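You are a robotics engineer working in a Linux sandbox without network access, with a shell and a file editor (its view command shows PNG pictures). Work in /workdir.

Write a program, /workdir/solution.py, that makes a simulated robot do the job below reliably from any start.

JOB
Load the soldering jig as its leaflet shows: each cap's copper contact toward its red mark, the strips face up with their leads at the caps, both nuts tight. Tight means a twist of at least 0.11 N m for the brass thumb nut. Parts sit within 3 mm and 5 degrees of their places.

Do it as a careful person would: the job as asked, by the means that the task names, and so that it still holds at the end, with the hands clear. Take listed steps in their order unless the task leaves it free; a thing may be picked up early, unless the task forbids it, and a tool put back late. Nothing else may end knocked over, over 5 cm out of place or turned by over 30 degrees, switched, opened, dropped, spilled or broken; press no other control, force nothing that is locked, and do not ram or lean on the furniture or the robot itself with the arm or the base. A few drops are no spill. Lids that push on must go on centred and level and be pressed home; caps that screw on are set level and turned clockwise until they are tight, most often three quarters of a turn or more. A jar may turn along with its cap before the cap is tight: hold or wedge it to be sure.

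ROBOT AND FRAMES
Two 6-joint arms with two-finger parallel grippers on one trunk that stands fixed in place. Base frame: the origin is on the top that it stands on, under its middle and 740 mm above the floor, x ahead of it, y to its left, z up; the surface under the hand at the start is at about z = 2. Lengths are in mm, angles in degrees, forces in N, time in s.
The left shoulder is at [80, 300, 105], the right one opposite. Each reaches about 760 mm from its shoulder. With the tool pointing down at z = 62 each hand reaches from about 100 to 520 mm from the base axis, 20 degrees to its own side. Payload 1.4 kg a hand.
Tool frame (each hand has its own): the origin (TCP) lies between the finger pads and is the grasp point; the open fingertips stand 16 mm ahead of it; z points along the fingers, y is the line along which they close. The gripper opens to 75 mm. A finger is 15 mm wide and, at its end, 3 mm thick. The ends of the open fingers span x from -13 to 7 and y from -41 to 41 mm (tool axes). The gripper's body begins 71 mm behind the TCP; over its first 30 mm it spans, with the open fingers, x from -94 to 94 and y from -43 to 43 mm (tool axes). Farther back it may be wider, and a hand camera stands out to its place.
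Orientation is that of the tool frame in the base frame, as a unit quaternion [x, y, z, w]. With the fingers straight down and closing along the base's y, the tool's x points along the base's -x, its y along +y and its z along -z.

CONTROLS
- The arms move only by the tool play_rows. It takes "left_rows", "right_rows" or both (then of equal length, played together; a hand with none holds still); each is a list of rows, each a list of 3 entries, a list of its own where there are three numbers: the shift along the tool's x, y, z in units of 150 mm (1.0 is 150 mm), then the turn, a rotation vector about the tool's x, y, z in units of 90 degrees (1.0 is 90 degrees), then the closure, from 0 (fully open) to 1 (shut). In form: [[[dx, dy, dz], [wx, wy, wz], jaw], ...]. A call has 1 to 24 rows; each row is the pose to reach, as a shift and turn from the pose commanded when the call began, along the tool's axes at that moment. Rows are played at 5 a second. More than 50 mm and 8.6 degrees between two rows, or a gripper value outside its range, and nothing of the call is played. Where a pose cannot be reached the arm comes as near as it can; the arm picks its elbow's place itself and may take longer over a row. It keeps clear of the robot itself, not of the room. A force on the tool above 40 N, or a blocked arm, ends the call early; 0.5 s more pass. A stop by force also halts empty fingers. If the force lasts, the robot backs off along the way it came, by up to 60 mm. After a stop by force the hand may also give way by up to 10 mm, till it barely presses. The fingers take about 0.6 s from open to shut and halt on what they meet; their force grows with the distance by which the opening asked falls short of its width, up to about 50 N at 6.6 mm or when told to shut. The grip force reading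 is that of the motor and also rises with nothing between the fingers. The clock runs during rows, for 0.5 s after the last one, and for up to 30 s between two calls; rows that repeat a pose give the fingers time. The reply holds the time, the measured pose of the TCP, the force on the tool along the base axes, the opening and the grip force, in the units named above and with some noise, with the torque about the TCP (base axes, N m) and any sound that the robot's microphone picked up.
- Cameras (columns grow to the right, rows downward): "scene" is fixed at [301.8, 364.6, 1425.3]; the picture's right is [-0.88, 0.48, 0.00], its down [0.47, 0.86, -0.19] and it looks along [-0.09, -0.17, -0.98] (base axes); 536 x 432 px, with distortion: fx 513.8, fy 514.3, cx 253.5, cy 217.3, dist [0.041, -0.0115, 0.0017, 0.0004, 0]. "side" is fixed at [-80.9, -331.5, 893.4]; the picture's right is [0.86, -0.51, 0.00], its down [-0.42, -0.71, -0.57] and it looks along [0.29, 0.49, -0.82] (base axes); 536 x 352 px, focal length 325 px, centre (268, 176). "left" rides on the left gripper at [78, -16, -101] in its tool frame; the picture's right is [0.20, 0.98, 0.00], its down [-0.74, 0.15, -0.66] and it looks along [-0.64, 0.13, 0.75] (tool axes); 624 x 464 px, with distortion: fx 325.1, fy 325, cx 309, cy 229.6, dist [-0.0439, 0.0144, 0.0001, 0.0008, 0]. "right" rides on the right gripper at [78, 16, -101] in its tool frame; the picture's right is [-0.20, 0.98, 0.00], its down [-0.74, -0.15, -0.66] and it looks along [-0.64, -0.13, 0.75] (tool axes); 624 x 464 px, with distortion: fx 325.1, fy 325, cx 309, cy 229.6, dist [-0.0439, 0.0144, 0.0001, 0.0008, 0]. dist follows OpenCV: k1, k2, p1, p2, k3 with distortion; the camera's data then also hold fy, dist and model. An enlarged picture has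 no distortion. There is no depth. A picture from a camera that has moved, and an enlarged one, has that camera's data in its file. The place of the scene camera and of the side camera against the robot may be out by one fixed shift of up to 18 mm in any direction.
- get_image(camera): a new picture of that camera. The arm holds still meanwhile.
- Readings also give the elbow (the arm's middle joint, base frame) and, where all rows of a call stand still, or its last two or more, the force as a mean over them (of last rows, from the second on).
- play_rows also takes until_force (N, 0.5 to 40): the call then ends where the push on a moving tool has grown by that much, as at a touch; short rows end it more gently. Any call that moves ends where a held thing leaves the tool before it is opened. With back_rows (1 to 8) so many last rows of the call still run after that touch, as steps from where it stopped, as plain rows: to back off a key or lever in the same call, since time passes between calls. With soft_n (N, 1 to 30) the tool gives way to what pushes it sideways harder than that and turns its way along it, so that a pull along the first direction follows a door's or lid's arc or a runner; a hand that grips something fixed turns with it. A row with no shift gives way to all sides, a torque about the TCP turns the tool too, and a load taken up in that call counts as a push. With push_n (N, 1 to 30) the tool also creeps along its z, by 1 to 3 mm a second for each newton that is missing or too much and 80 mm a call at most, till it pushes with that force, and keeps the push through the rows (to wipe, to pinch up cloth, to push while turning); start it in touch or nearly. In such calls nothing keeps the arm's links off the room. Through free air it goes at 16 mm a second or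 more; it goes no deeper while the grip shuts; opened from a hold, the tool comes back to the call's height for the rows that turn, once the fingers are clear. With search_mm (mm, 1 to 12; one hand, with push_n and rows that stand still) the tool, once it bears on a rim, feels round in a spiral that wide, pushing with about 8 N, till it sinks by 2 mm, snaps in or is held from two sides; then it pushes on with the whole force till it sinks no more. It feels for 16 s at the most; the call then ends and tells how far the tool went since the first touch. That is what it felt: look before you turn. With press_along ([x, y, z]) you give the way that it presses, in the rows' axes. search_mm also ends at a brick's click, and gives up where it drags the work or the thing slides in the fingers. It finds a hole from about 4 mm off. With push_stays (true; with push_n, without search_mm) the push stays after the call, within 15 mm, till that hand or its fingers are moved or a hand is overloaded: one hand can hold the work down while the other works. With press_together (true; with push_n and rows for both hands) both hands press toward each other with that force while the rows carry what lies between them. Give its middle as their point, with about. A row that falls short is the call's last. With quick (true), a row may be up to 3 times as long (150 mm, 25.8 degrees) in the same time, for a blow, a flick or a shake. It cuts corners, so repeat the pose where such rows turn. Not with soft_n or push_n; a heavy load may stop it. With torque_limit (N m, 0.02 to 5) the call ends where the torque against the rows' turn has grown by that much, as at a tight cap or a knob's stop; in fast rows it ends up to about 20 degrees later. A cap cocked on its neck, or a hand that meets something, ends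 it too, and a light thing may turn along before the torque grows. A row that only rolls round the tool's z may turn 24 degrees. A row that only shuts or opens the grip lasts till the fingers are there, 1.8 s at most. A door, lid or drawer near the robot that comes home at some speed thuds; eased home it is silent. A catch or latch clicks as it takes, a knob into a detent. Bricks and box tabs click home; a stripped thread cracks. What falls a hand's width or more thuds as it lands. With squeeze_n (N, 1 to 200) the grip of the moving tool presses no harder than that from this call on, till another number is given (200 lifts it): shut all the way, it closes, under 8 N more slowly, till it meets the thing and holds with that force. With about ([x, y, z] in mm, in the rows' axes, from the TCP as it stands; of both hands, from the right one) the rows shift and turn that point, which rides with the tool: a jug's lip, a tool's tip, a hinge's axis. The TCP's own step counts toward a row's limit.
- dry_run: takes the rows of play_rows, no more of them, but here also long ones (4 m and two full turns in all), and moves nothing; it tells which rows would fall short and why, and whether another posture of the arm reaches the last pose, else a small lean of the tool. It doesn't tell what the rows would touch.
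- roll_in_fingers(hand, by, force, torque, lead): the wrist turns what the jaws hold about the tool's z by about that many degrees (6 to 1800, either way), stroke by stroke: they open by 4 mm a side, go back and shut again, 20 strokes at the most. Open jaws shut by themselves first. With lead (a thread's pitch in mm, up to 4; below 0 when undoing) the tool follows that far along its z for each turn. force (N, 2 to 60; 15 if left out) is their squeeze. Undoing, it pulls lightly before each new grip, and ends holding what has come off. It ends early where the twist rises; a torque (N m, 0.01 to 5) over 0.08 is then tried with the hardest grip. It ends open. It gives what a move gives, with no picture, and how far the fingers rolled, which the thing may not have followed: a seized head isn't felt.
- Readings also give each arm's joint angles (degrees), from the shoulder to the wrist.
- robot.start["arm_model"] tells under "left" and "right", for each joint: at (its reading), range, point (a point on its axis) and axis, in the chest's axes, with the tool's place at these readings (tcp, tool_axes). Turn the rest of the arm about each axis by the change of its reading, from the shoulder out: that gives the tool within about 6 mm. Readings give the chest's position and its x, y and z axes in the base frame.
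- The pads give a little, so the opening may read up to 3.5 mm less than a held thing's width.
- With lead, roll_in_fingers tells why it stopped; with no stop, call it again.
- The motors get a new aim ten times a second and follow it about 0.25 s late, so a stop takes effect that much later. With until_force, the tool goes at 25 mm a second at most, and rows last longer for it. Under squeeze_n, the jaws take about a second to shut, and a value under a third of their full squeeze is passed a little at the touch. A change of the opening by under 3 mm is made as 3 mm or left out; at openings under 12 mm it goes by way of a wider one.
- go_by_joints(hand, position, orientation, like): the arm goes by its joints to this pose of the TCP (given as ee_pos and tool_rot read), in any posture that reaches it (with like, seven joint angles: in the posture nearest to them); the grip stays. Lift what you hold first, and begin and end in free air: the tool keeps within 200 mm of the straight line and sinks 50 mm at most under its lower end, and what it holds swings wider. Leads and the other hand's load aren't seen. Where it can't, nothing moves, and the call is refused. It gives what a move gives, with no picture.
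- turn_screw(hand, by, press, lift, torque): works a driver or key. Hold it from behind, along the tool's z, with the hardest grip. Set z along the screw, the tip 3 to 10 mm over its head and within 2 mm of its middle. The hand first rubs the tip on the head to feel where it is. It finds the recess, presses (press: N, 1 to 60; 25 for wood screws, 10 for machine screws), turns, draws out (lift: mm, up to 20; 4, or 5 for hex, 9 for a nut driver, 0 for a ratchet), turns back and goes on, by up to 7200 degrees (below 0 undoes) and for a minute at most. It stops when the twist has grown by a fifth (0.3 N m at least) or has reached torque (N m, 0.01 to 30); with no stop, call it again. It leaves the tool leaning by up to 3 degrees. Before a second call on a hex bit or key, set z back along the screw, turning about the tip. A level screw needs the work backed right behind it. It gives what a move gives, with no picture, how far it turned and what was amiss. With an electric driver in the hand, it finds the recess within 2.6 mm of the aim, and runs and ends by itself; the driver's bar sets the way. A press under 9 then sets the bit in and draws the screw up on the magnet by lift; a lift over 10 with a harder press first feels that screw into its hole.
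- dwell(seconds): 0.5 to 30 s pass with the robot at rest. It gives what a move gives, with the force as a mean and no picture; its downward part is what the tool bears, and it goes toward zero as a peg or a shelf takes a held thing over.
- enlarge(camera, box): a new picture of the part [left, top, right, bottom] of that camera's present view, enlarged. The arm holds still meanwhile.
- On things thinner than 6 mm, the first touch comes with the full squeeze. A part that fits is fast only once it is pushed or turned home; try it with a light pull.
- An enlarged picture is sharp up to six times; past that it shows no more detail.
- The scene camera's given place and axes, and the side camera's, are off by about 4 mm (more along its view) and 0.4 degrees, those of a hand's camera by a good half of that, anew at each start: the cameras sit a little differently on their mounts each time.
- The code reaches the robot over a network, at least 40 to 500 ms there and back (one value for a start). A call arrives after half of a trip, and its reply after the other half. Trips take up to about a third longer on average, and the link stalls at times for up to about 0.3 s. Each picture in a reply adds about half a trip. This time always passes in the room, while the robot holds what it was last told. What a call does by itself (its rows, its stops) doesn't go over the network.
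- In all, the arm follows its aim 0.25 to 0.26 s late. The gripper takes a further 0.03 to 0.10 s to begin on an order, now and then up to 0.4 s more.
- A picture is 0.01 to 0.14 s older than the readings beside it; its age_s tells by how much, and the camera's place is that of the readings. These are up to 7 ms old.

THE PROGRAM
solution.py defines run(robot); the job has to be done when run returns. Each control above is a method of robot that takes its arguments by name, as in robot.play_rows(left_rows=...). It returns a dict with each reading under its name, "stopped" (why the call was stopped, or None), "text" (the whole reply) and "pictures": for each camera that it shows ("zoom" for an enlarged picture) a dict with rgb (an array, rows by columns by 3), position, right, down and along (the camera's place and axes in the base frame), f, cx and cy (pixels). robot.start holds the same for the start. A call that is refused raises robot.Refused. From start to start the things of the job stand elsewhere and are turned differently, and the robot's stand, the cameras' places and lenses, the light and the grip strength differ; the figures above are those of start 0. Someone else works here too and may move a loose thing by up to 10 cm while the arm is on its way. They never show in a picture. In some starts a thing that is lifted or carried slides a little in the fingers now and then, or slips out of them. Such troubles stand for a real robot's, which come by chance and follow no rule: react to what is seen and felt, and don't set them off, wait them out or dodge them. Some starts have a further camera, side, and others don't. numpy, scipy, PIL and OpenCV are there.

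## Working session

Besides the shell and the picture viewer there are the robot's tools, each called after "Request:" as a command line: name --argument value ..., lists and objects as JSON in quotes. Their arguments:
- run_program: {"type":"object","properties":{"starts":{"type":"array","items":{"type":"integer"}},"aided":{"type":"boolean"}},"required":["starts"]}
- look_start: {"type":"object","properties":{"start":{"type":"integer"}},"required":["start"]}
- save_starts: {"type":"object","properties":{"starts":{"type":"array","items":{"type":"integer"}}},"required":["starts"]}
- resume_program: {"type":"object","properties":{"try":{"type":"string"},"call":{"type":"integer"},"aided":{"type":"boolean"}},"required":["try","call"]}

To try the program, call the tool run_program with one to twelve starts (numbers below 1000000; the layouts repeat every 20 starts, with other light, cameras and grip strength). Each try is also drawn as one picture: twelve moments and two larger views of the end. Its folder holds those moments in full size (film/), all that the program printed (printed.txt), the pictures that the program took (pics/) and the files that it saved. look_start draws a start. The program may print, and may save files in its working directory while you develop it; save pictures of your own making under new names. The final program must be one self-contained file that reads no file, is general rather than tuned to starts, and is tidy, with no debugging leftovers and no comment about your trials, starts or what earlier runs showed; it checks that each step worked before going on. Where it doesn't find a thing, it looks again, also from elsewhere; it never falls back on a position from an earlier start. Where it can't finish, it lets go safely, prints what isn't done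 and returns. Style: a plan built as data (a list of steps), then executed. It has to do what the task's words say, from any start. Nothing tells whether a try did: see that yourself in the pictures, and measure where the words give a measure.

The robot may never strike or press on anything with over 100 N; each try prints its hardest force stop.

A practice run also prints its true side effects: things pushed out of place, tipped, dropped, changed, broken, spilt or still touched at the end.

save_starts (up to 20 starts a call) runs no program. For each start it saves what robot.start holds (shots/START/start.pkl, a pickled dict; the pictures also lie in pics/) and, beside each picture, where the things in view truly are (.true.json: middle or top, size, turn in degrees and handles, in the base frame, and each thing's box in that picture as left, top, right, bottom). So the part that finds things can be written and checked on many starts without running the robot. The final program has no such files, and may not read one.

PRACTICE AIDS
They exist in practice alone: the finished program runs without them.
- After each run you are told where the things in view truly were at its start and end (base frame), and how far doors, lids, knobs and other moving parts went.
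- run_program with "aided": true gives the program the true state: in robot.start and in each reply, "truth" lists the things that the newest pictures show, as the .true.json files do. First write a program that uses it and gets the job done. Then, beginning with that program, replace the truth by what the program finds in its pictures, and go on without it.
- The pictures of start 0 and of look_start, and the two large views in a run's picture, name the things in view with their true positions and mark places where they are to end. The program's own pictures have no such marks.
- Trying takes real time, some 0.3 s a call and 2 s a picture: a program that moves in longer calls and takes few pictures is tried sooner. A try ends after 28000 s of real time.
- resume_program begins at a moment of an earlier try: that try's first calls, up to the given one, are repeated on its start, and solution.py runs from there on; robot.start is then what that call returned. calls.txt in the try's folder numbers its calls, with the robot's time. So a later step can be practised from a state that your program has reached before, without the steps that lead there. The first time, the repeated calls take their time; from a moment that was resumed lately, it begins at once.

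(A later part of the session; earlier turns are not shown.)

```bash
cd /workdir && cat src/4_arm.py
```

```text
# -------------------------------------------------------------------------------- arms
# A hand's frame is the tool frame moved to the fingertips. Joints are counted as azimuth,
# shoulder, elbow, wrist pitch, wrist yaw and roll.

SIDES = dict(left=1, right=-1)
JOINT_LOW = np.array([-148, -88, 25, -88, -88, -118])
JOINT_HIGH = np.array([148, 118, 175, 88, 88, 118])
JOINT_FRICTION = np.array([.07, .22, .12, .45, .45, .45])    # how far a joint trails its aim
JOINT_STIFFNESS = np.array([250, 400, 350, 15, 15, 10])       # N m a radian
SHAKE = np.outer((3, -3, 2.4, -2.4, 1.8, -1.8, 1.2, -1.2, .6, 0), JOINT_FRICTION * (1, 1, -1, -1, 1, 1))
FLEX = .08      # mm a newton that the fingertips give upward without the readings showing it
TIP_AHEAD, FULL_OPENING = 16, 75
LINKS = (((0, 1, 0), (20, 0, 0)), ((0, 1, 0), (0, 0, 264)), ((0, 1, 0), (245, 0, 60)),
         ((0, 0, 1), (74, 0, 0)), ((1, 0, 0), (0, 0, 0)))
WRIST_TO_HAND = pose((166.3 + TIP_AHEAD, 0, -44), (0, 90, 0))

# Cross-sections (z, x range, y range) of a finger, from its pad, and of the parts behind it.
FINGER = ((.4, (-5.8, 5.6), (0, 2.8)), (-11.5, (-16.5, 5.6), (0, 5)), (-25, (-27, 6), (0, 7.6)),
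          (-66, (-45, 10), (0, 23)), (-87, (-45, 12), (0, 26)))
PALM = ((-84, (-96, 12), span(72)), (-125, (-96, 12), span(72)))
WRIST = ((-125, (-96, 12), span(45)), (-190, (-110, 10), span(45)))
FINGER_OUTLINE = np.array([(5.3, 7.2, -24.5), (5.5, 2.6, .3), (4.7, 0, 0), (-5.6, 0, 0), (-16, 0, -11.5)])


def shoulder(side):
    return np.array([60., 300 * SIDES[side], 105])


def link_frames(side, joints):
    frames = [flat(*shoulder(side), joints[0])]
    for (axis, offset), angle in zip(LINKS, joints[1:] - (0, 90, 0, 0, 0)):
        frames.append(frames[-1] @ pose(offset, np.multiply(axis, angle)))
    return frames + [frames[-1] @ WRIST_TO_HAND]


def joints_for(side, hand):
    """Inverse kinematics; out of reach, the elbow comes out straighter than its limit."""
    wrist = hand @ inv(WRIST_TO_HAND)
    centre, along = wrist[:3, 3] - shoulder(side), wrist[:3, 0]
    azimuth = math.atan2(centre[1], centre[0])
    ahead, aside, up = along @ flat(yaw=math.degrees(azimuth))[:3, :3]
    slope = math.atan2(ahead, up) % (2 * math.pi)
    r, h = norm(centre[:2]) - 20 - 74 * math.sin(slope), centre[2] - 74 * math.cos(slope)
    upper, fore = 264, math.hypot(245, 60)
    bend = math.acos(np.clip((r * r + h * h - upper ** 2 - fore ** 2) / (2 * upper * fore), -1, 1))
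    lift = math.atan2(r, h) - math.atan2(fore * math.sin(bend), upper + fore * math.cos(bend))
    elbow = bend + math.atan2(60, 245)
    joints = np.degrees([azimuth, lift, elbow, slope - lift - elbow, math.asin(np.clip(aside, -1, 1)), 0])
    unrolled = link_frames(side, joints)[-1]
    joints[5] = yaw_of(inv(unrolled) @ hand)
    return joints


def spring(side, joints, force):
    """How far the joints must be aimed beyond their place for the fingertips to push so."""
    frames = link_frames(side, joints)
    axes = [(0, 0, 1), *(axis for axis, _ in LINKS)]
    torques = [T[:3, :3] @ axis @ np.cross((frames[-1] - T)[:3, 3], force) for T, axis in zip(frames, axes)]
    return np.degrees(torques / JOINT_STIFFNESS / 1000)


def joint_margin(joints):
    return min((joints - JOINT_LOW).min(), (JOINT_HIGH - joints).min())


def section_corners(sections):
    return np.array([[(x, y, z) for x, y in itertools.product(xs, ys)] for z, xs, ys in sections], float)


def gripper_corners(opening):
    """For either finger and for the palm, the corners of each cross-section."""
    finger = section_corners(FINGER) + (0, opening / 2, 0)
    return [finger, finger * (1, -1, 1), section_corners(PALM)]


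def finger_edges(picture, T):
    """The silhouettes of the fully open fingertips."""
    parts = []
    for sign in (1, -1):
        corners = (FINGER_OUTLINE + (0, FULL_OPENING / 2, 0)) * (1, sign, 1)
        middle = picture.project(apply(T, corners.mean(0)))
        for a, b, count in zip(corners, corners[1:], (14, 3, 8, 8)):
            points = np.linspace(a, b, count + 2)[1:-1]
            uv = picture.project(apply(T, points))
            across = unit(uv[-1] - uv[0])[::-1] * (1, -1)
            parts.append((points, uv, np.tile(across * np.sign(across @ (uv[0] - middle)), (count, 1))))
    points, uv, normals = (np.vstack(column) for column in zip(*parts))
    changes = unit(np.array([LOG_COLOURS[c] - LOG_COLOURS["black"] for c in ("mat", "table")]))
    return Edges(points, uv, normals, np.tile(changes, (len(uv), 1, 1)))


class Calibration:
    """Where a hand truly is for given joint readings, learnt from its sightings of the jig."""
    # base shift and tilt, joint offsets, joint sag under gravity, hand shift and turn
    SPREAD = np.array([12, 12, 6, .3, .3, *[2] * 6, .5, 1, 3, 3, 4, 4, 4, .4, .4, .4])
    NOISE = np.array([.7, .7, .7, .17, .17, .17])

    def __init__(self, side):
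        self.side, self.values, self.sightings = side, np.zeros(len(self.SPREAD)), []
        self.local = np.eye(4)      # what the latest sighting left unexplained

    def terms(self, joints, values):
        upper, fore, hand = np.radians(np.cumsum(joints[1:4]))
        yaw = math.radians(joints[4])
        wrist_load = .22 * math.sin(hand) * math.cos(yaw)
        elbow_load = wrist_load + .55 * math.sin(fore - .2)
        loads = (elbow_load + .8 * math.sin(upper), elbow_load, wrist_load,
                 -.12 * math.cos(hand) * math.sin(yaw))
        base = pose(shoulder(self.side) + values[:3], (*values[3:5], 0)) @ pose(-shoulder(self.side))
        return base, values[5:11] + (0, *values[11:15] * loads, 0), pose(values[15:18], values[18:])

    def predicted(self, joints, values):
        base, offsets, tool = self.terms(joints, values)
        return base @ link_frames(self.side, joints + offsets)[-1] @ tool

    def hand(self, joints):
        return self.predicted(joints, self.values) @ self.local

    def joints(self, hand):
        base, _, tool = self.terms(np.zeros(6), self.values)
        joints = true = joints_for(self.side, inv(base) @ hand @ inv(tool @ self.local))
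        for _ in range(2):
            joints = true - self.terms(joints, self.values)[1]
        return joints

    def misses(self, values):
        changes = [inv(seen) @ self.predicted(joints, values) for joints, seen in self.sightings]
        return np.array([np.r_[T[:3, 3], turn_of(T)] / self.NOISE for T in changes])

    def learn(self, joints, hand):
        """Take in a sighting from a new posture, and drop any that the others contradict."""
        fresh = all(abs(other - joints).max() > 12 for other, _ in self.sightings)
        if fresh:
            self.sightings.append((joints, hand))
        while fresh:
            self.values = least_squares(
                lambda values: np.r_[self.misses(values).ravel(), values / self.SPREAD],
                self.values, x_scale=self.SPREAD, max_nfev=8, loss="soft_l1", f_scale=2).x
            errors = norm(self.misses(self.values), axis=1)
            note("      learnt", errors, level=2)  #DBG
            fresh = len(errors) > 3 and errors.max() > 9
            if fresh:
                del self.sightings[errors.argmax()]
        self.local = inv(self.predicted(joints, self.values)) @ hand


class Arm:
    """One arm, moved and read in the world frame."""

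    def __init__(self, robot, side):
        self.robot, self.side, self.calibration = robot, side, Calibration(side)
        self.jaw, self.idle, self.bias = 0., 0., np.zeros(6)
        self.read(robot.start)
        self.forget_aim()
        self.mount = self.given_mount = inv(self.reading) @ Picture(robot.start["pictures"][side]).pose

    @property
    def hand(self):
        return self.calibration.hand(self.joints)

    @property
    def unloaded_hand(self):
        """Where the fingertips are while they bear on something, the arm's give allowed for."""
        return raised(self.hand, FLEX * max(0, self.force[2] - self.idle))

    def read(self, reply):
        tool = pose(reply[f"{self.side}_ee_pos"])
        tool[:3, :3] = Rotation.from_quat(reply[f"{self.side}_tool_rot"]).as_matrix()
        self.reading = tool @ flat(z=TIP_AHEAD)
        self.joints = joints_for(self.side, self.reading)
        self.width = reply[f"{self.side}_gripper_width"]
        self.force = np.array(reply.get(f"{self.side}_mean force", reply[f"{self.side}_contact_force"]))
        self.torque = np.array(reply[f"{self.side}_wrist_torque"])
        self.reply = reply

    def forget_aim(self):
        """After a stop of either arm, rows count from about where the hand is."""
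        self.aim, self.aim_known = self.reading, False
        self.target, self.trail = self.joints, np.zeros(6)

    def restore_aim(self):
        """In free air: state the aim outright, so that rows count from a known pose."""
        if not self.aim_known:
            joints = np.clip(self.joints, JOINT_LOW + 1, JOINT_HIGH - 1)
            self.aim = link_frames(self.side, joints)[-1]
            tool = self.aim @ flat(z=-TIP_AHEAD)
            self.read(self.robot.go_by_joints(
                hand=self.side, position=tool[:3, 3].tolist(), like=self.reply[f"{self.side}_joint angles"],
                orientation=Rotation.from_matrix(tool[:3, :3]).as_quat().tolist()))
            self.aim_known = True

    def set_out(self):
        """Before a long move: drop what held only at the last place."""
        self.calibration.local, self.bias = np.eye(4), np.zeros(6)
        self.restore_aim()

    def play(self, aims, **options):
        """Send poses, as the robot reckons them, as rows."""
        back = flat(z=-TIP_AHEAD)
        for first in range(0, len(aims), 24):
            batch = aims[first:first + 24]
            changes = [inv(self.aim @ back) @ T @ back for T in batch]
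            rows = [[(T[:3, 3] / 150).tolist(), (turn_of(T) / 90).tolist(), self.jaw] for T in changes]
            self.read(self.robot.play_rows(**{f"{self.side}_rows": rows}, **options))
            self.aim = batch[-1]
            dev_trace(self, options)  #DBG
            if self.reply["stopped"] or any("out of reach" in key for key in self.reply):
                note("   STOPPED", self.side, self.reply["stopped"], [k for k in self.reply if "reach" in k])  #DBG
                self.forget_aim()
                raise Stopped(f"the {self.side} arm stopped: {self.reply['stopped'] or 'out of reach'}")

    def follow(self, route, step=35, rest=2, shake=False, **options):
        """Go through joint readings, leading each joint by its friction.

        A shake at the end, which dies away, leaves each joint free of its friction.
        """
        if min(map(joint_margin, route)) < -.5:
            raise Trouble(f"a pose is out of the {self.side} arm's reach")
        aims, command = [], joints_for(self.side, self.aim)
        for joints in route:
            self.trail = np.clip(self.trail + 5 * (joints - self.target), -JOINT_FRICTION, JOINT_FRICTION)
            goal = np.clip(joints + self.bias + self.trail, JOINT_LOW + .3, JOINT_HIGH - .3)
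            aims += self.rows_between(command, goal, step)
            self.target, command = joints, goal
        if shake:
            self.trail = np.zeros(6)
            aims += [link_frames(self.side, self.target + self.bias + swing)[-1] for swing in SHAKE]
        self.play(aims + aims[-1:] * rest, **options)

    def rows_between(self, start, goal, step):
        for count in itertools.count(1):
            aims = [link_frames(self.side, q)[-1] for q in np.linspace(start, goal, count + 1)]
            if all(norm((inv(A) @ B)[:3, 3]) < step and norm(turn_of(inv(A) @ B)) < 7.5
                   for A, B in zip(aims, aims[1:])):
                return aims[1:]

    def line(self, hand, step=8, **options):
        """Move the fingertips straight to a pose."""
        start = self.hand
        change = inv(start) @ hand
        count = int(max(norm(change[:3, 3]) / step, norm(turn_of(change)) / 5)) + 1
        poses = [start @ pose(change[:3, 3] * t, turn_of(change) * t) for t in np.linspace(0, 1, count + 1)[1:]]
        self.follow([self.calibration.joints(T) for T in poses], **options)

    def within_reach(self, hand):
        """The pose, drawn toward the shoulder as far as the arm's reach demands."""
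        inward = unit((shoulder(self.side) - hand[:3, 3]) * (1, 1, 0))
        poses = (pose(way * inward) @ hand for way in range(0, 120, 3))
        return next((T for T in poses if joint_margin(self.calibration.joints(T)) > 1), hand)

    def lift(self, height, step=6):
        self.line(self.within_reach(raised(self.hand, height)), step)

    def press(self, steps, **options):
        """In touch with something: go through (pose, force) pairs."""
        route = [self.calibration.joints(T) for T, _ in steps]
        self.follow([q + spring(self.side, q, force) for q, (_, force) in zip(route, steps)], **options)

    def settle(self, hand, within=1., reach=0, tries=5):
        """Move to a pose until the fingertips, and points `reach` mm from them, are that near."""
        for _ in range(tries):
            self.line(hand, rest=1, shake=True)
            self.bias = np.clip(self.bias + .3 * (self.target - self.joints), -.5, .5)
            change = inv(hand) @ self.hand
            note("      settle", self.hand[:3, 3] - hand[:3, 3], turn_of(change), level=2)  #DBG
            if norm(change[:3, 3]) + reach * math.radians(norm(turn_of(change))) < within:
                break

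    def touch_down(self, depth, step=1.2, force=5):
        """Lower the hand until it bears on something; its pose at first touch, or None."""
        start, self.idle = self.calibration.hand(self.target), np.clip(self.force[2], -1, 2)
        for drop in np.arange(step, depth + step, step):
            self.follow([self.calibration.joints(raised(start, -drop))], rest=3)
            note("      down", drop, self.hand[2, 3] - start[2, 3] + drop, self.force, level=2)  #DBG
            if self.force[2] - self.idle > force:
                return self.unloaded_hand
        return None

    def set_opening(self, width, squeeze=200):
        self.jaw = float(np.clip(1 - width / FULL_OPENING, 0, 1))
        self.play([self.aim] * (2 if width else 5), squeeze_n=squeeze)

    def adopt(self, data):
        """A picture from this hand's camera, placed in the world and with the gripper masked."""
        picture = Picture(data)
        self.joints = joints_for(self.side, picture.pose @ inv(self.given_mount))
        picture.pose = self.mount
        for corners in gripper_corners(self.width):
            for near, far in zip(corners, corners[1:]):
                hull = cv2.convexHull(picture.project(np.vstack([near, far])).round().astype(np.int32))
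                cv2.fillConvexPoly(picture.hidden, hull, 1)
        picture.hidden = cv2.dilate(picture.hidden, np.ones((7, 7), np.uint8))
        picture.pose = self.hand @ self.mount
        return picture

    def look(self):
        return self.adopt(self.robot.get_image(camera=self.side)["pictures"][self.side])

    def look_closer(self, picture, points):
        box = picture.box_around(points)
        return self.adopt(self.robot.enlarge(camera=self.side, box=box)["pictures"]["zoom"])

    def find_fingertips(self):
        """Correct the camera's place on the hand by where it sees the open fingers."""
        wide = self.look()
        hand = self.hand
        close = self.look_closer(wide, apply(hand, [(0, -56, -25), (0, 56, -25), (0, 0, 8)]))
        wide.pose = close.pose = hand @ self.mount
        fit = Fit(slide_edges(wide, finger_edges, [hand], 16)[1])
        for picture in (wide, close):
            fit = fit_edges([picture], finger_edges, hand, fit.pose, hand, (3, 3, 3, .01, .01, .01), (5, 3))
        note("fingertips", self.side, (inv(hand) @ fit.pose)[:3, 3], fit.share)  #DBG
        if fit.good(.6):
            self.mount = inv(fit.pose) @ close.pose
        return fit.good(.6)
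```

```bash
cd /workdir && cat src/5_parts.py
```

```text
# ------------------------------------------------------------------------------- parts

@dataclass(eq=False)
class Grip:
    hand: np.ndarray        # in the part's frame
    width: float
    opening: float
    cost: float
    seats: bool = True      # whether the part can be seated when held like this


def grips(tip, yaws, width, opening, pitches=(0, -15, 15, -30, 30), leans=(0,), cost=0, steepest=30):
    """Grips at one spot of a part; those that lean or pitch too steeply only move it aside."""
    found = []
    for lean, pitch, yaw in itertools.product(leans, pitches, yaws):
        rise = np.abs(np.sin(np.radians((pitch, lean)))) @ (4, .4 * opening)
        awkward = abs(pitch) / 10 + max(pitch - 10, 0) / 8 + abs(lean) / 3
        found.append(Grip(hand_pose(tip + rise * UP, yaw, pitch, lean), width, opening, cost + awkward,
                          not lean and abs(pitch) <= steepest))
    return found


@dataclass(eq=False)
class Kind:
    name: str
    solids: list
    colour: str             # what it mostly shows from above, and how clearly at the least
    clear: float
    turns: range            # the yaws that differ in outline
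    alike: tuple            # the yaws that make no difference at all
    seats: list             # in the jig's frame, in the order of loading
    entry: float            # how far above its seat it begins to engage
    grips: list
    squeeze: float
    spots: list             # where it may be put down for a new grip
    play: tuple             # how far from their places its corners may be seen, along x and y
    tip: float = 0          # how far it is tipped to enter a recess; 0 if it goes onto pins
    match: float = .55      # the share of its edges that must be found
    roll: np.ndarray = None     # if it lies the wrong way up: how it is put down, and what it then is
    becomes: "Kind" = None

    @property
    def family(self):
        return self.becomes.family if self.becomes else self

    @property
    def height(self):
        return max(s.z[1] for s in self.solids if s.sharp)

    @property
    def reach(self):
        return footprint(self.solids).max() / 2

    def corners(self, margin=0):
        x, y = footprint(self.solids) / 2 + margin
        return grid(span(x), span(y), (0, self.height))

    def overlap(self, A, B):
        """Whether two such parts would lie on one another."""
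        width = footprint(self.solids).min()
        end = np.r_[footprint(self.solids) - width, 0] / 2
        a, b = (apply(T, np.linspace(-end, end, 30))[:, :2] for T in (A, B))
        return norm(a[:, None] - b, axis=2).min() < width + 3


CAP_PLAY = 3.5      # degrees that a cap may seem turned in its pocket
CAP_TURNING_GRIPS = grips((0, 0, 9), (0, 180), 26, 36)
BOARD_SPOTS = [(112, y, BOARD_TOP) for y in (-130, -78, -26, 26, 78, 130)]
MAT_SPOTS = [(x, y, MAT_TOP) for x in (20, 100, 180) for y in (-195, 195)]
ANY_TILT = dict(pitches=(0, -15, 15, -30, 30, 45), leans=(0, -9, 9))

CAPS = Kind(
    "cap", CAP, "blue", clear=.15, turns=range(0, 360, 10), alike=(0,),
    seats=[flat(0, y, BOARD_TOP) for y in LANES[::-1]], entry=2.4, play=(1.6, 1.6), tip=8, squeeze=30,
    grips=(grips((0, 0, 6.2), (90, -90), 12.6, 24, **ANY_TILT)
           + grips((0, 0, 6.2), (0, 180), 26, 37, cost=.5, **ANY_TILT)),
    spots=[flat(*spot, yaw) for spot in BOARD_SPOTS[2:] for yaw in range(0, 360, 45)])
PLATES = Kind(
    "keeper plate", PLATE, "steel", clear=.38, turns=range(0, 360, 4), alike=(0,),
    seats=[flat(z=17.5)], entry=PIN_TOP - 17.5, play=(2.3, 2.3), squeeze=45,
    grips=(grips((-29.2, 0, 6), (0, 180), 59.2, 73, steepest=15)
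           + grips((-29.2, 0, 6), (90, -90), 10, 24, cost=2, steepest=-1, **ANY_TILT)),
    spots=[flat(x, 215, MAT_TOP, yaw) for x in (105, 45) for yaw in (90, -90)])
STRIPS = Kind(
    "strip", STRIP, "white", clear=.55, turns=range(0, 180, 3), alike=(0,),
    seats=[flat(105, y, RAIL_TOP) for y in LANES], entry=2, play=(1.7, 1.3), tip=14, squeeze=22,
    grips=[grip for x, cost in ((-18, 0), (8, 1), (-32, 1))
           for grip in grips((x, 0, -3.5), (0, 180), 10.4, 21, (0, -15, 15, 30), cost=cost)],
    spots=[flat(105, y, 27) for y in (-78, -26)])
BARS = Kind(
    "pressure bar", BAR, "yellow", clear=.15, turns=range(0, 180, 2), alike=(0, 180),
    seats=[flat(STUD_X, 0, 26.6)], entry=STUD_TOP - 26.6, play=(2.5, 2.5), squeeze=45,
    grips=([grip for z, opening, cost in ((4, 24, 0), (6, 19, 1.5), (8, 17.5, 3))
            for grip in grips((0, 0, z), (90,), 14, opening, cost=cost)]
           + [grip for y in (-70, 70, -100, 100)
              for grip in grips((0, y, 3), (90,), 14, 24, leans=(0, -9, 9), cost=abs(y) / 18, steepest=-1)]),
    spots=[flat(105, -195, MAT_TOP, 90), flat(-80, -60, MAT_TOP), flat(112, 0, 27.3)])
NUTS = Kind(
    "nut", NUT, "brass", clear=.4, turns=range(1), alike=tuple(range(0, 360, 20)),
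    seats=[flat(STUD_X, y, THREAD_TOP) for y in (STUD_Y, -STUD_Y)], entry=STUD_TOP - THREAD_TOP,
    play=(2, 2), squeeze=25,
    grips=(grips((0, 0, 3), (0,), 25.4, 38, steepest=0, **ANY_TILT)
           + grips((0, 0, 6), (0,), 25.4, 36, (-15, 30, 45), cost=1.5, steepest=0)),
    spots=[flat(*spot) for spot in BOARD_SPOTS + MAT_SPOTS])
KINDS = (CAPS, PLATES, STRIPS, BARS, NUTS)


def rolling_grips(tip):
    return grips(tip, (180,), 25.4, 38, (-36,), steepest=45) + grips(tip, (0,), 25.4, 38, (42,), steepest=45)


def rolled(before, after):
    """Most of a quarter turn about a point that lies at these heights; the part falls the rest."""
    return pose(after * UP, (0, 80, 0)) @ flat(z=-before)


# A nut that has fallen may lie on its rim or upside down. One or two rolls set it right.
OPEN_SPOTS = MAT_SPOTS + [(170, -300, MAT_TOP), *itertools.product((20, 100, 180), (290, 360), [MAT_TOP])]
NUTS_ON_RIM = replace(
    NUTS, name="nut on its rim", solids=NUT_ON_RIM, clear=.3, match=.43, turns=range(0, 180, 10),
    alike=(0,), squeeze=45, roll=rolled(12.7, 9.5), becomes=NUTS,
    grips=(rolling_grips((3, 0, 5.5))
           + grips((0, 0, 5), (0, 180), 25.4, 38, steepest=-1, **ANY_TILT)
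           + grips((0, 0, 5), (90, -90), 12, 30, cost=2, steepest=-1, **ANY_TILT)),
    spots=[flat(*spot, yaw) for spot in OPEN_SPOTS for yaw in range(0, 360, 30)])
UPTURNED_NUTS = replace(
    NUTS, name="upturned nut", solids=UPTURNED_NUT, squeeze=45, roll=rolled(4.5, 13.3), becomes=NUTS_ON_RIM,
    grips=rolling_grips((3, 0, 2)) + grips((0, 0, 2), (0,), 25.4, 38, steepest=-1, **ANY_TILT),
    spots=[flat(*spot) for spot in OPEN_SPOTS])


@dataclass(eq=False)
class Part:
    kind: Kind
    pose: np.ndarray
    seat: int = None        # which seat it is in, if any


# What tells a part's ends apart (copper contact, solder pads, collar): the points where it
# shows, the solids that may hide it, and a vote from the colours seen there.
MARKS = {
    CAPS: (grid((-13.5, -10.5), (-4.5, -1.5, 1.5, 4.5), [4.25]), CAP[2:3],
           lambda red, green, blue: np.mean(red > blue - .1) - .4),
    STRIPS: (grid(np.arange(-73, -62, .7), np.arange(-3.5, 3.6, .7), [2]), [],
             lambda red, green, blue: min(np.ptp(np.percentile(green, (5, 80))), .4) - .2),
    NUTS_ON_RIM: (grid((6, 7, 8), (-2, 0, 2), [18.3]), NUT_ON_RIM,
                  lambda red, green, blue: np.mean(red > green + .05) - .4)}


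def faces_backward(pictures, kind, T):
    """Whether a part's mark shows at the other end than T says."""
    (points, hiding, vote), votes = MARKS[kind], 0
    for picture, sign in itertools.product(pictures, (1, -1)):
        world = apply(T, points * (sign, sign, 1))
        seen = picture.shows(world) & (first_hits([(hiding, T)], picture.eye, world - picture.eye)[1] > 1)
        if seen.mean() > .45:
            votes += sign * vote(*picture.colours(world[seen]).T)
    note("      votes", kind.name, votes, level=2 if kind is NUTS_ON_RIM else 3)  #DBG
    return votes < -.1


def collar_shows(picture, T):
    """Whether a flat nut has much more light and shade round its hole than farther out."""
    def contrast(radii):
        points = [(r * math.cos(a), r * math.sin(a), 13) for r in radii for a in np.arange(0, 6.2, .26)]
        return np.ptp(np.percentile(picture.colours(apply(T, points))[:, 0], (5, 95)))

    note("      collar", contrast((4.6, 5.3, 6, 6.7)), contrast((8.5, 9.5)), level=2)  #DBG
    return contrast((4.6, 5.3, 6, 6.7)) > 2 * contrast((8.5, 9.5)) + .1


def measure(pictures, part, spread, others, search=0, turns=(0,), pivot=None):
    """Fit a part, turning it end for end where its marks say so."""
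    kind = part.kind
    if kind is NUTS_ON_RIM:
        fit = locate(pictures, WHEEL, part.pose @ WHEEL_ON_RIM, spread, others, search, turns, part.pose)
        return replace(fit, pose=fit.pose @ inv(WHEEL_ON_RIM))
    solids = HELD_NUT if kind is NUTS and pivot is not None else kind.solids
    fit = locate(pictures, solids, part.pose, spread, others, search, turns, pivot)
    if kind in (CAPS, STRIPS) and pivot is None and faces_backward(pictures, kind, fit.pose):
        fit = locate(pictures, kind.solids, fit.pose @ flat(yaw=180), spread, others)
    return fit


class Bench:
    """What is known of the work place. The jig, as first seen, fixes the world frame."""
    AREA = ((-130, 480), (-520, 520))       # where parts may lie, in the jig's frame

    def __init__(self, robot):
        self.robot, self.parts = robot, []
        self.jig = self.rack = self.leaflet = self.overview = None
        self.camera_error = np.eye(4)

    def bodies(self, *without):
        rack = [] if self.rack is None else [(RACK, self.rack)]
        return [(JIG, self.jig), *rack, *((p.kind.solids, p.pose) for p in self.parts if p not in without)]

    def room(self, *without):
        """All that the arms must keep clear of, with a wider berth for parts in their seats."""
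        seated = [p for p in self.parts if p.seat is not None and p not in without]
        return Room([*self.bodies(*without, *seated), (LEAFLET, self.leaflet), (NEIGHBOURS, self.jig),
                     (ROBOT, np.eye(4)), *(([s.padded(3) for s in p.kind.solids], p.pose) for p in seated)])

    def landmarks(self):
        """The jig's model with the strips that lie in its slots, and the other bodies."""
        strips = self.seated(STRIPS)
        solids = [s.shifted(STRIPS.seats[p.seat][:3, 3]) for p in strips for s in STRIP]
        return JIG + solids, self.bodies(*strips)[1:]

    def loose(self, kind):
        return [p for p in self.parts if kind in (p.kind, p.kind.family) and p.seat is None]

    def seated(self, kind):
        return [p for p in self.parts if p.kind is kind and p.seat is not None]

    def on_jig(self, kinds):
        """The parts of these kinds that lie above the jig's board, in the order of loading."""
        return [p for kind in kinds for p in self.parts if p.kind is kind and p.pose[2, 3] > BOARD_TOP + 1]

    def free_seats(self, kind):
        return sorted(set(range(len(kind.seats))) - {p.seat for p in self.seated(kind)})

    def support(self, kind, T, without=None, margin=-2):
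        """Height of the highest thing under a part's outline."""
        x, y = footprint(kind.solids) / 2 + margin
        points = grid(*(np.linspace(-half, half, int(half / 2) + 2) for half in (x, y)), [0])
        if kind.solids[0].radius:
            points = points[norm(points, axis=1) <= x]
        eye = np.array([*T[:2, 3], 1e5])
        reach = first_hits(self.bodies(without), eye, apply(flat(*T[:2, 3], 0, yaw_of(T)), points) - eye)[1]
        return max(MAT_TOP, (1 - reach.min()) * 1e5)

    def scene(self, points=None):
        """A picture from the scene camera, enlarged around the points if there are any."""
        if points is None:
            picture = self.overview = Picture(self.robot.get_image(camera="scene")["pictures"]["scene"])
        else:
            box = self.overview.box_around(points)
            picture = Picture(self.robot.enlarge(camera="scene", box=box)["pictures"]["zoom"])
        picture.pose = self.camera_error @ picture.pose
        return picture

    def find_jig(self):
        spread = (20, 20, 20, .4, .4, 4)
        view = TopView([self.scene()], np.eye(4), ((50, 750), (-500, 700)), BOARD_TOP, 4)
        for _, guess in view.find(JIG, ("wood", "rail"), range(-45, 46, 3), 2):
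            fit = locate([self.overview], JIG, guess, spread, search=10)
            close = self.scene(apply(fit.pose, [(x, y, 0) for x in (-50, 210) for y in span(170)]))
            fit = locate([close], JIG, fit.pose, spread)
            if fit.good():
                self.jig = flat(*fit.pose[:2, 3], 0, yaw_of(fit.pose))
                self.camera_error = self.jig @ inv(fit.pose)
                self.overview.pose = self.camera_error @ self.overview.pose
                note("jig", fit.pose[:3, 3], turn_of(fit.pose), fit.share)  #DBG
                return
        raise Trouble("the jig was not found")

    def find_leaflet(self):
        """The stand whose white front has the clearest lower and side borders."""
        def face(up, y):
            return up * LEAFLET_RIDGE / LEAFLET_HEIGHT, y, MAT_TOP + up

        half, picture = LEAFLET_WIDTH / 2, self.overview
        borders = [(face(up, s * (half - 5)), face(up, s * (half + 6))) for up in range(20, 220, 14) for s in (1, -1)]
        borders += [(face(6, y), (-6, y, MAT_TOP)) for y in range(-195, 200, 26)]
        places = grid(range(200, 400, 3), range(-200, 200, 4), [0])
        paper, best = colour_evidence(picture.log - picture.cast, "paper"), -np.inf
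        for yaw in range(-10, 11, 2):
            points = apply(self.jig, places[:, None] + apply(flat(yaw=yaw), np.reshape(borders, (-1, 3))))
            seen = picture.sample(paper, picture.project(points))
            score = (seen[:, ::2] - seen[:, 1::2]).mean(1)
            if score.max() > best:
                best, self.leaflet = score.max(), self.jig @ flat(*places[score.argmax()], yaw)
        note("leaflet", (inv(self.jig) @ self.leaflet)[:2, 3], yaw_of(self.leaflet), float(best))  #DBG

    def survey(self, kinds):
        """Find the loose parts of these kinds afresh with the scene camera."""
        (x0, x1), (y0, y1) = self.AREA
        xs, ys = np.linspace(x0, x1, 3), np.linspace(y0, y1, 5)
        tiles = [self.scene(apply(self.jig, [(x, y, 10) for x in xs[i:i + 2] for y in ys[j:j + 2]]))
                 for i in range(2) for j in range(4)]
        upset = [p for p in self.parts if p.kind.becomes]       # their way up is known, but hard to see
        self.parts = [p for p in self.parts if p.seat is not None or p.kind.family not in kinds]
        for part in upset:
            self.parts += self.confirmed(part.kind, levelled(part.pose), self.scene)
        for kind in kinds:
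            self.spot(kind, tiles, self.scene)

    def sight_seated(self, part):
        """Measure from above a part that was put into its seat."""
        kind, others, spread = part.kind, self.bodies(part), (3, 3, .3, .3, .3, 4)
        picture = self.scene(apply(part.pose, kind.corners(60)))
        jig = locate([picture], JIG, self.jig, (.5, .5, .01, .01, .01, .1), self.bodies()[1:])
        picture.pose = self.jig @ inv(jig.pose) @ picture.pose
        fit = measure([picture], part, spread, others)
        if not fit.good(.6):
            turns = range(-40, 41, 8) if kind is CAPS else (-4, 0, 4)
            fit = max(fit, measure([picture], part, spread, others, 5, turns), key=Fit.score)
        note("  inspected", kind.name, part.seat, (inv(part.pose) @ fit.pose)[:3, 3], yaw_of(inv(part.pose) @ fit.pose), fit.share)  #DBG
        return fit

    def in_seat(self, part):
        kind, fit = part.kind, self.sight_seated(part)
        off, points = inv(part.pose) @ fit.pose, kind.corners() * (not kind.solids[0].radius)
        return (fit.good(.45) and (abs(apply(off, points) - points)[:, :2] < kind.play).all()
                and (kind is not CAPS or abs(yaw_of(off)) < CAP_PLAY))

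    def inspect(self, kinds):
        """Forget the parts of these kinds that were seated but are not seen in their seats."""
        self.parts = [p for p in self.parts if p.seat is None or p.kind not in kinds or self.in_seat(p)]

    def missing(self, kind):
        return len(kind.seats) - sum(p.kind.family is kind.family for p in self.parts)

    def confirmed(self, kind, T, closer):
        """The loose part that a closer look shows near T, as a list of one or none."""
        level = RACK_TOP if kind is STRIPS and self.rack is None else self.support(kind, T)
        part, search = Part(kind, flat(*T[:2, 3], level, yaw_of(T))), 25 if kind is BARS else 9
        turns = kind.turns if kind is CAPS else (-12, 0, 12) if kind is NUTS_ON_RIM else (0,)
        picture = closer(apply(part.pose, kind.corners(search + 6)))
        fit = measure([picture], part, (8, 8, 1.5, .3, .3, 10), self.bodies(), search, turns)
        note("  spotted", kind.name, fit.share, fit.matched, (inv(self.jig) @ fit.pose)[:3, 3], yaw_of(fit.pose), dev_truth(kind.family, fit.pose))  #DBG
        if not fit.good(kind.match):
            return []
        if kind is NUTS and collar_shows(picture, fit.pose):
            kind = UPTURNED_NUTS
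        backward = kind is NUTS_ON_RIM and faces_backward([picture], kind, fit.pose)
        return [Part(kind, levelled(fit.pose) @ flat(yaw=180 * backward))]

    def spot(self, kind, pictures, closer):
        """Add the parts of a kind that show in the pictures and are not yet known."""
        level, eye = RACK_TOP if kind is STRIPS else MAT_TOP, pictures[0].eye
        top = next(s.z[1] for s in kind.solids if s.colour == kind.colour)
        view = TopView(pictures, self.jig, self.AREA, level + top, 3 if kind.reach > 100 else 2)
        turns = (0,) if kind is CAPS else kind.turns
        for score, T in view.find(kind.solids, (kind.colour,), turns, len(kind.seats) + 4):
            known = any(p.kind.family is kind.family and norm((p.pose - T)[:2, 3]) < 12 for p in self.parts)
            drawn = first_hits([(LEAFLET_CORE, self.leaflet)], eye, (T[:3, 3] - eye)[None])[1] < 1
            if known or drawn or score < kind.clear or not self.missing(kind):
                continue
            seats = [Part(kind.family, self.jig @ kind.seats[i], i) for i in self.free_seats(kind.family)]
            part = next((p for p in seats if norm((p.pose - T)[:2, 3]) < 20 and self.in_seat(p)), None)
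            self.parts += [part] if part else self.confirmed(kind, T, closer)
        if kind is NUTS and self.missing(kind):
            self.spot(NUTS_ON_RIM, pictures, closer)
        if self.rack is None and self.loose(STRIPS):
            middle = np.median([p.pose[:2, 3] for p in self.loose(STRIPS)], 0)
            self.rack = flat(*middle, 0, np.median([yaw_of(p.pose) for p in self.loose(STRIPS)]))
```

```bash
cd /workdir && cat src/6_plan.py src/8_run.py
```

```text
# ---------------------------------------------------------------------------- planning

DETOUR_COST = 6     # of putting a part down for a new grip
SCREW_OPENING = 44


class Room:
    """Solids to keep clear of."""

    def __init__(self, bodies):
        self.table = np.array([(*apply(T, (*s.centre, 0))[:2], math.radians(yaw_of(T)), *s.half, s.radius,
                                *np.add(s.z, T[2, 3])) for solids, T in bodies for s in solids])

    def gap(self, cloud):
        """The least distance from balls (x, y, z, radius) to any solid or to the table."""
        x, y, yaw, half_x, half_y, radius, low, high = self.table[self.table[:, 7] > cloud[:, 2].min() - 30].T
        dx, dy, z = cloud[:, :1] - x, cloud[:, 1:2] - y, cloud[:, 2:3]
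        along = abs(dx * np.cos(yaw) + dy * np.sin(yaw)) - half_x
        across = abs(dy * np.cos(yaw) - dx * np.sin(yaw)) - half_y
        side = np.hypot(along.clip(0), across.clip(0)) + np.maximum(along, across).clip(max=0) - radius
        level = np.maximum(low - z, z - high)
        distance = np.hypot(side.clip(0), level.clip(0)) + np.maximum(side, level).clip(max=0)
        return (np.minimum(distance.min(1), cloud[:, 2] - MAT_TOP) - cloud[:, 3]).min()


def skin(sections, spacing, radius):
    """Balls over the sides of a body that is given by the corners of its cross-sections."""
    balls = []
    for near, far in zip(sections, sections[1:]):
        step = spacing(near[0, 2])
        for corners in np.linspace(near, far, int(abs(far[0, 2] - near[0, 2]) / step) + 2):
            for i, j in ((0, 1), (1, 3), (3, 2), (2, 0)):
                count = int(norm(corners[i] - corners[j]) / step) + 1
                balls += [(*p, radius(p[2])) for p in np.linspace(corners[i], corners[j], count, False)]
    return balls


@functools.cache
def hand_cloud(opening):
    """The hand as balls; the farther from the fingertips, the more room they ask for."""
    camera = [(78, y, -117, 32) for y in (-16, 16)] + [(40, 0, -140, 25)]
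    return np.array(camera + [
        ball for sections in (*gripper_corners(opening), section_corners(WRIST))
        for ball in skin(sections, lambda z: 6 + min(-z, 80) / 4, lambda z: np.interp(-z, (15, 85), (0, 7)))])


@functools.cache
def part_cloud(kind):
    corners = kind.corners(10 if kind is STRIPS else 0).reshape(4, 2, 3).transpose(1, 0, 2)
    return np.array(skin(corners, lambda z: 14, lambda z: 0))


def arm_cloud(arm, joints, opening, load=None):
    """The hand, the forearm and a load (kind, pose in the hand) as balls in the world."""
    def placed(T, cloud):
        return np.c_[apply(T, cloud[:, :3]), cloud[:, 3]]

    hand, frames = arm.calibration.hand(joints), link_frames(arm.side, joints)
    elbow, wrist, roll = (frames[i][:3, 3] for i in (2, 3, 4))
    links = np.vstack([np.linspace(elbow, wrist, 6)[2:], [roll]])
    clouds = [placed(hand, hand_cloud(opening)), np.c_[links, np.full(len(links), 55)]]
    if load:
        clouds.append(placed(hand @ load[1], part_cloud(load[0])))
    return np.vstack(clouds)


def strain(arm, hand, opening, room, above=24):
    """A cost that grows as the hand nears the arm's limits or other things, there and above."""
    joints = [arm.calibration.joints(raised(hand, height)) for height in (0, above)]
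    margin = min(map(joint_margin, joints))
    if margin < 2:
        return np.inf
    gap = min(room.gap(arm_cloud(arm, q, opening)) for q in joints)
    return np.inf if gap < .2 else max(0, 12 - margin) / 4 + max(0, 3 - gap)


def tipped(kind, goal, lead, angle, back=0, above=0):
    """A part at its seat with the edge toward `lead` lowest, just clear of the floor."""
    rise = footprint(kind.solids)[1] / 2 * math.sin(math.radians(angle)) + .3
    turned = pose(goal[:3, 3] - back * lead + (rise + above) * UP, angle * np.cross(UP, lead))
    return turned @ flat(yaw=yaw_of(goal))


def best_tip(arm, kind, goal, grip, room):
    """The cost, lead and angle of the easiest way to tip a part toward one of the fingers."""
    across = unit((goal @ grip.hand)[:3, 1] * (1, 1, 0))
    return min(((strain(arm, tipped(kind, goal, lead, kind.tip * share, 1.8) @ grip.hand, grip.width, room, 8)
                 + 6 * (1 - share), lead, kind.tip * share)
                for lead in (across, -across) for share in (.3, .6, 1)), key=lambda way: way[0])


@dataclass
class Move:
    """One carry of a part."""
    cost: float
    part: Part = None
    arm: Arm = None
    grip: Grip = None
    origin: np.ndarray = None
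    goal: np.ndarray = None
    seat: int = None            # none if the part is only put down for a new grip
    hold: np.ndarray = None     # the part's pose in the hand, while it is held

    def hand_at(self, T):
        return T @ inv(self.hold)

    def check_grip(self):
        if abs(self.arm.width - self.grip.width + 1) > 3:
            raise Trouble(f"the fingers do not hold the {self.part.kind.name}")


def best_move(bench, arms, kind, failures, in_the_way=()):
    """The cheapest carry of a part to its seat, or the first of two by way of a resting spot.

    A part that is in the way goes onto the mat, and one that lies the wrong way up is rolled
    over. A part that lies on the seat goes before others; a way that has failed costs more.
    """
    seat = None if kind.becomes else min(bench.free_seats(kind), default=0)
    goal = bench.jig @ kind.seats[seat or 0]
    first = in_the_way or [part for part in bench.loose(kind) if kind.overlap(part.pose, goal)]
    seat_room, spot_room = bench.room(*first), bench.room()
    spots = [bench.jig @ T for T in kind.spots if not in_the_way or T[2, 3] == MAT_TOP]
    ways = [(arm, grip) for arm in arms for grip in kind.grips]

    def blame(arm, hand):
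        changes = (inv(T @ f.grip.hand) @ hand for f in failures if f.arm is arm
                   for T in ([f.origin, f.goal] if f.seat is None else [f.origin]))
        return sum(2 + 4 * math.exp(-norm(turn_of(T)) / 25) for T in changes if norm(T[:3, 3]) < 20)

    def easiest(arm, grip, places, room, above=24, roll=np.eye(4)):
        turned = (T @ flat(yaw=turn) @ roll for T in places for turn in kind.alike)
        return min(((strain(arm, T @ grip.hand, grip.opening, room, above) + blame(arm, T @ grip.hand), T)
                    for T in turned), key=lambda pair: pair[0], default=(np.inf, goal))

    @functools.cache
    def free(i, without=None):
        return bench.support(kind, spots[i], without, 4) < spots[i][2, 3] + .5

    @functools.cache
    def seating(arm, grip):
        if not grip.seats:
            return np.inf, goal
        if kind.becomes:
            return easiest(arm, grip, [T for i, T in enumerate(spots) if free(i)], spot_room, roll=kind.roll)
        cost, place = easiest(arm, grip, [goal], seat_room, max(24, kind.entry + 5))
        if kind.tip and cost < np.inf:
            cost += best_tip(arm, kind, goal, grip, seat_room)[0]
        return cost, place

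    @functools.cache
    def onward(i):
        return min((grip.cost + seating(arm, grip)[0] + easiest(arm, grip, [spots[i]], spot_room)[0]
                    for arm, grip in ways if seating(arm, grip)[0] < np.inf), default=np.inf)

    takes, best = [], Move(np.inf)
    for part in first or bench.loose(kind):
        room = bench.room(part)
        for arm, grip in ways:
            if grip.cost < best.cost:
                cost, origin = easiest(arm, grip, [part.pose], room)
                cost += grip.cost
                takes.append(Move(cost, part, arm, grip, origin))
                if not in_the_way and cost < best.cost and cost + seating(arm, grip)[0] < best.cost:
                    extra, place = seating(arm, grip)
                    best = Move(cost + extra, part, arm, grip, origin, place, seat)
    for take in sorted(takes, key=lambda move: move.cost):
        for i, spot in enumerate(spots):
            if (take.cost + DETOUR_COST < best.cost and norm((spot - take.origin)[:2, 3]) > 10
                    and free(i, take.part)):
                cost, place = easiest(take.arm, take.grip, [spot], spot_room)
                cost += take.cost + DETOUR_COST
                if cost < best.cost and cost + onward(i) < best.cost:
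                    best = replace(take, cost=cost + onward(i), goal=place)
    if best.part is None:
        raise Trouble(f"no {kind.name} can be brought to its place")
    return best


def best_turn(bench, arms, cap, seen):
    """The arm and grip that most easily turn a cap from how it is seen to how it belongs."""
    room = bench.room(cap)
    cost, arm, grip = min(
        ((grip.cost + sum(strain(arm, T @ grip.hand, grip.opening, room) for T in (seen, cap.pose)), arm, grip)
         for arm in arms for grip in CAP_TURNING_GRIPS), key=lambda way: way[0])
    if cost == np.inf:
        raise Trouble("neither hand can turn the cap back")
    return arm, grip


def screw_pose(nut, yaw):
    return hand_pose(nut.pose[:3, 3] + 4.5 * UP, yaw)


def best_stroke(bench, arms, nut):
    """The arm that turns a nut most easily, and the clockwise run of yaws that it goes through."""
    room, yaws = bench.room(nut), -7. * np.arange(74)
    costs = [[strain(arm, screw_pose(nut, yaw), SCREW_OPENING, room) for yaw in yaws] for arm in arms]
    for count in (22, 14, 7):
        runs = np.lib.stride_tricks.sliding_window_view(costs, count, axis=1).sum(2)
        if runs.min() < np.inf:
            arm, first = np.unravel_index(runs.argmin(), runs.shape)
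            return arms[arm], yaws[first:first + count]
    raise Trouble("neither hand can turn the nut")


def hand_at_rest(side, azimuth, radius, height, yaw=0):
    return hand_pose(apply(flat(*shoulder(side)[:2], 0, azimuth), (radius, 0, height)), azimuth + yaw)


def crossings(side, start, goal, heights):
    """Poses to pass between two places: directly, drawn in, or by way of one near the shoulder."""
    def ends(height):
        return [raised(T, max(0, height - T[2, 3])) for T in (start, goal)]

    def drawn_in(T, radius):
        outward = T[:2, 3] - shoulder(side)[:2]
        return flat(*unit(outward) * min(0, radius - norm(outward))) @ T

    yield from map(ends, heights)
    for radius, (first, last) in itertools.product((330, 240), map(ends, heights)):
        yield [first, drawn_in(first, radius), drawn_in(last, radius), last]
    for height, azimuth, radius, yaw in itertools.product(
            heights[-2:], range(-60, 61, 20), (200, 300), range(-90, 91, 45)):
        first, last = ends(height)
        yield [first, hand_at_rest(side, azimuth, radius, height, yaw), last]


def route_to(arm, goal, room, opening, load=None, heights=(45, 65, 85, 110, 140)):
    """Joint readings that lead up, across and down to a pose, as low and direct as is clear."""
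    def within_limits(T):
        return np.clip(arm.calibration.joints(arm.within_reach(T)), JOINT_LOW + 1, JOINT_HIGH - 1)

    def gaps(route, load):
        return (room.gap(arm_cloud(arm, joints, opening, load)) for a, b in zip(route, route[1:])
                for joints in np.linspace(a, b, int(abs(b - a).max() / 4) + 2))

    best = least = min(1, room.gap(arm_cloud(arm, arm.joints, opening)) - 1)
    choice, end = None, within_limits(goal)
    for poses in crossings(arm.side, arm.hand, goal, heights):
        route = [within_limits(T) for T in poses]
        if all(gap > best for gap in gaps(route, load)) and min(gaps([route[-1], end], None)) > least:
            best, choice = min(gaps(route, load)), [*route, end]
        if best > 14:
            break
    note("    route", float(best), len(choice or ()), level=2)  #DBG
    if choice is None:
        raise NoWay(f"the {arm.side} arm has no clear way")
    return choice


# ------------------------------------------------------------------------------- steps

TRIES = 40      # carries at the most in one step


def get_ready(worker):
    """Find the jig, the leaflet and the parts, and calibrate both arms."""
    for arm in worker.arms:
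        worker.park(arm)
        arm.find_fingertips()
    worker.bench.find_jig()
    worker.bench.find_leaflet()
    worker.take_stock()
    for arm in worker.arms[::-1]:
        worker.calibrate(arm)


def carry(worker, kind, failures, in_the_way):
    """Make the next move with a part of this kind; whether it went as planned."""
    move = None
    try:
        move = best_move(worker.bench, worker.arms, kind, failures, in_the_way)
        note("move", kind.name, move.seat, move.arm.side, move.cost, apply(inv(worker.bench.jig), move.origin[:3, 3]), "to", apply(inv(worker.bench.jig), move.goal[:3, 3]), move.grip.width, move.grip.hand[2, :2])  #DBG
        worker.fetch(move)
        if move.seat is not None:
            worker.seat(move)
        else:
            worker.set_down(move, move.goal)
            if tilt_of(move.goal) > 45:
                move.part.kind, move.part.pose = kind.becomes, move.goal @ inv(kind.roll)
        return True
    except (Trouble, worker.robot.Refused) as trouble:
        print(f"Trying again: {trouble}")
        note("TROUBLE", kind.name, trouble, level=0)  #DBG
        if move:
            failures.append(move)
            worker.back_out(move)
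        return False


def load(worker, *kinds):
    """Fill every seat of these kinds, each of which lies on those before it."""
    bench, failures, planned = worker.bench, [], False
    for _ in range(TRIES):
        if not planned:
            worker.take_stock(kinds)
        kind = next((kind for kind in kinds if bench.free_seats(kind)), None)
        if kind is None:
            return
        covering = bench.on_jig(kinds[kinds.index(kind) + 1:])[-1:]
        if not covering and not bench.loose(kind):
            worker.search(kind)
        odd = covering or [part for part in bench.loose(kind) if part.kind.becomes]
        done = carry(worker, odd[0].kind if odd else kind, failures, covering)
        planned = done and not odd and bench.loose(kind)
        checkpoint(worker, kind.name)  #DBG
    raise Trouble("too many tries failed")


def straighten_caps(worker):
    """Turn back any cap that the leads of its strip have dragged round."""
    for cap in worker.bench.seated(CAPS):
        for tries_left in (3, 2, 1, 0):
            worker.park_all()
            yaw = yaw_of(inv(cap.pose) @ worker.bench.sight_seated(cap).pose)
            if abs(yaw) < CAP_PLAY:
                break
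            if not tries_left:
                raise Trouble("a cap stays turned")
            note("TROUBLE cap turned", yaw, level=0)  #DBG
            try:
                worker.turn_back(cap, yaw)
            except (Trouble, worker.robot.Refused) as trouble:
                print(f"Trying again: {trouble}")
                worker.withdraw()


def run_near(worker, arm, nut, yaws):
    """Turn the nut to just above the bar, which would tip if one end were pressed alone."""
    for _ in range(int(3500 / np.ptp(yaws))):
        remaining = (nut.pose[2, 3] - BAR_TOP - .4) * 360 / THREAD_LEAD
        if remaining < 15:
            return
        worker.stroke(arm, nut, yaws[yaws[0] - yaws < remaining], 20, SNUG)
    raise Trouble("a nut does not turn freely")


def run_down(worker, arm, nut, yaws):
    """Turn the nut until it bears on the bar."""
    for _ in range(int(3500 / np.ptp(yaws))):
        if worker.stroke(arm, nut, yaws, 20, SNUG) < np.inf and nut.pose[2, 3] < BAR_TOP + 1.5:
            return
    raise Trouble("a nut does not come down on the bar")


def tighten(worker, arm, nut, yaws):
    """Turn slowly with the hardest grip, until a new stroke meets the full twist at once."""
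    for attempt in range(16):
        if worker.stroke(arm, nut, yaws[0] - .8 * np.arange(22), 200, TIGHT) < 4:
            return
        if attempt % 4 == 3:
            run_down(worker, arm, nut, yaws)
    raise Trouble("a nut does not get tight")


def screw(worker, seat, *stages):
    """Take hold of a nut on its stud and go through the stages, anew if the hand is disturbed."""
    nut = next(part for part in worker.bench.seated(NUTS) if part.seat == seat)
    for tries_left in (2, 1, 0):
        try:
            arm, yaws = best_stroke(worker.bench, worker.arms, nut)
            worker.reach_into_jig(arm, screw_pose(nut, yaws[0]), SCREW_OPENING)
            for stage in stages:
                stage(worker, arm, nut, yaws)
            return arm.lift(22)
        except (Trouble, worker.robot.Refused) as trouble:
            note("TROUBLE nut", trouble, level=0)  #DBG
            if not tries_left:
                raise
            print(f"Trying again: {trouble}")
            worker.withdraw()


def check_all(worker):
    worker.park_all()
    worker.bench.inspect(KINDS)
    for kind in KINDS:
        if worker.bench.free_seats(kind):
            raise Trouble(f"a {kind.name} is not seen in its place")


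PLAN = [
    ("find the parts and calibrate", get_ready),
    ("set the caps in their pockets", load, CAPS),
    ("lay the keeper plate on its pins", load, CAPS, PLATES),
    ("lay the strips in their slots", load, STRIPS),
    ("see that the caps still face their marks", straighten_caps),
    ("lay the pressure bar on its studs", load, STRIPS, BARS),
    ("put the nuts on the studs", load, STRIPS, BARS, NUTS),
    ("run the left nut down close to the bar", screw, 0, run_near),
    ("run the right nut down onto the bar", screw, 1, run_down),
    ("run the left nut down and tighten it", screw, 0, run_down, tighten),
    ("tighten the right nut", screw, 1, tighten),
    ("try the left nut again", screw, 0, tighten),
    ("draw the hands back and check the loaded jig", check_all),
]


def run(robot):
    worker = Worker(robot)
    for done, (name, step, *arguments) in enumerate(PLAN):
        try:
            step(worker, *arguments)
        except (Trouble, robot.Refused) as trouble:
            print(f"Stopped: {trouble}. Not done:", "; ".join(entry[0] for entry in PLAN[done:]))
            with contextlib.suppress(Trouble, robot.Refused):
                worker.withdraw()
            return
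        print("Done:", name)
```

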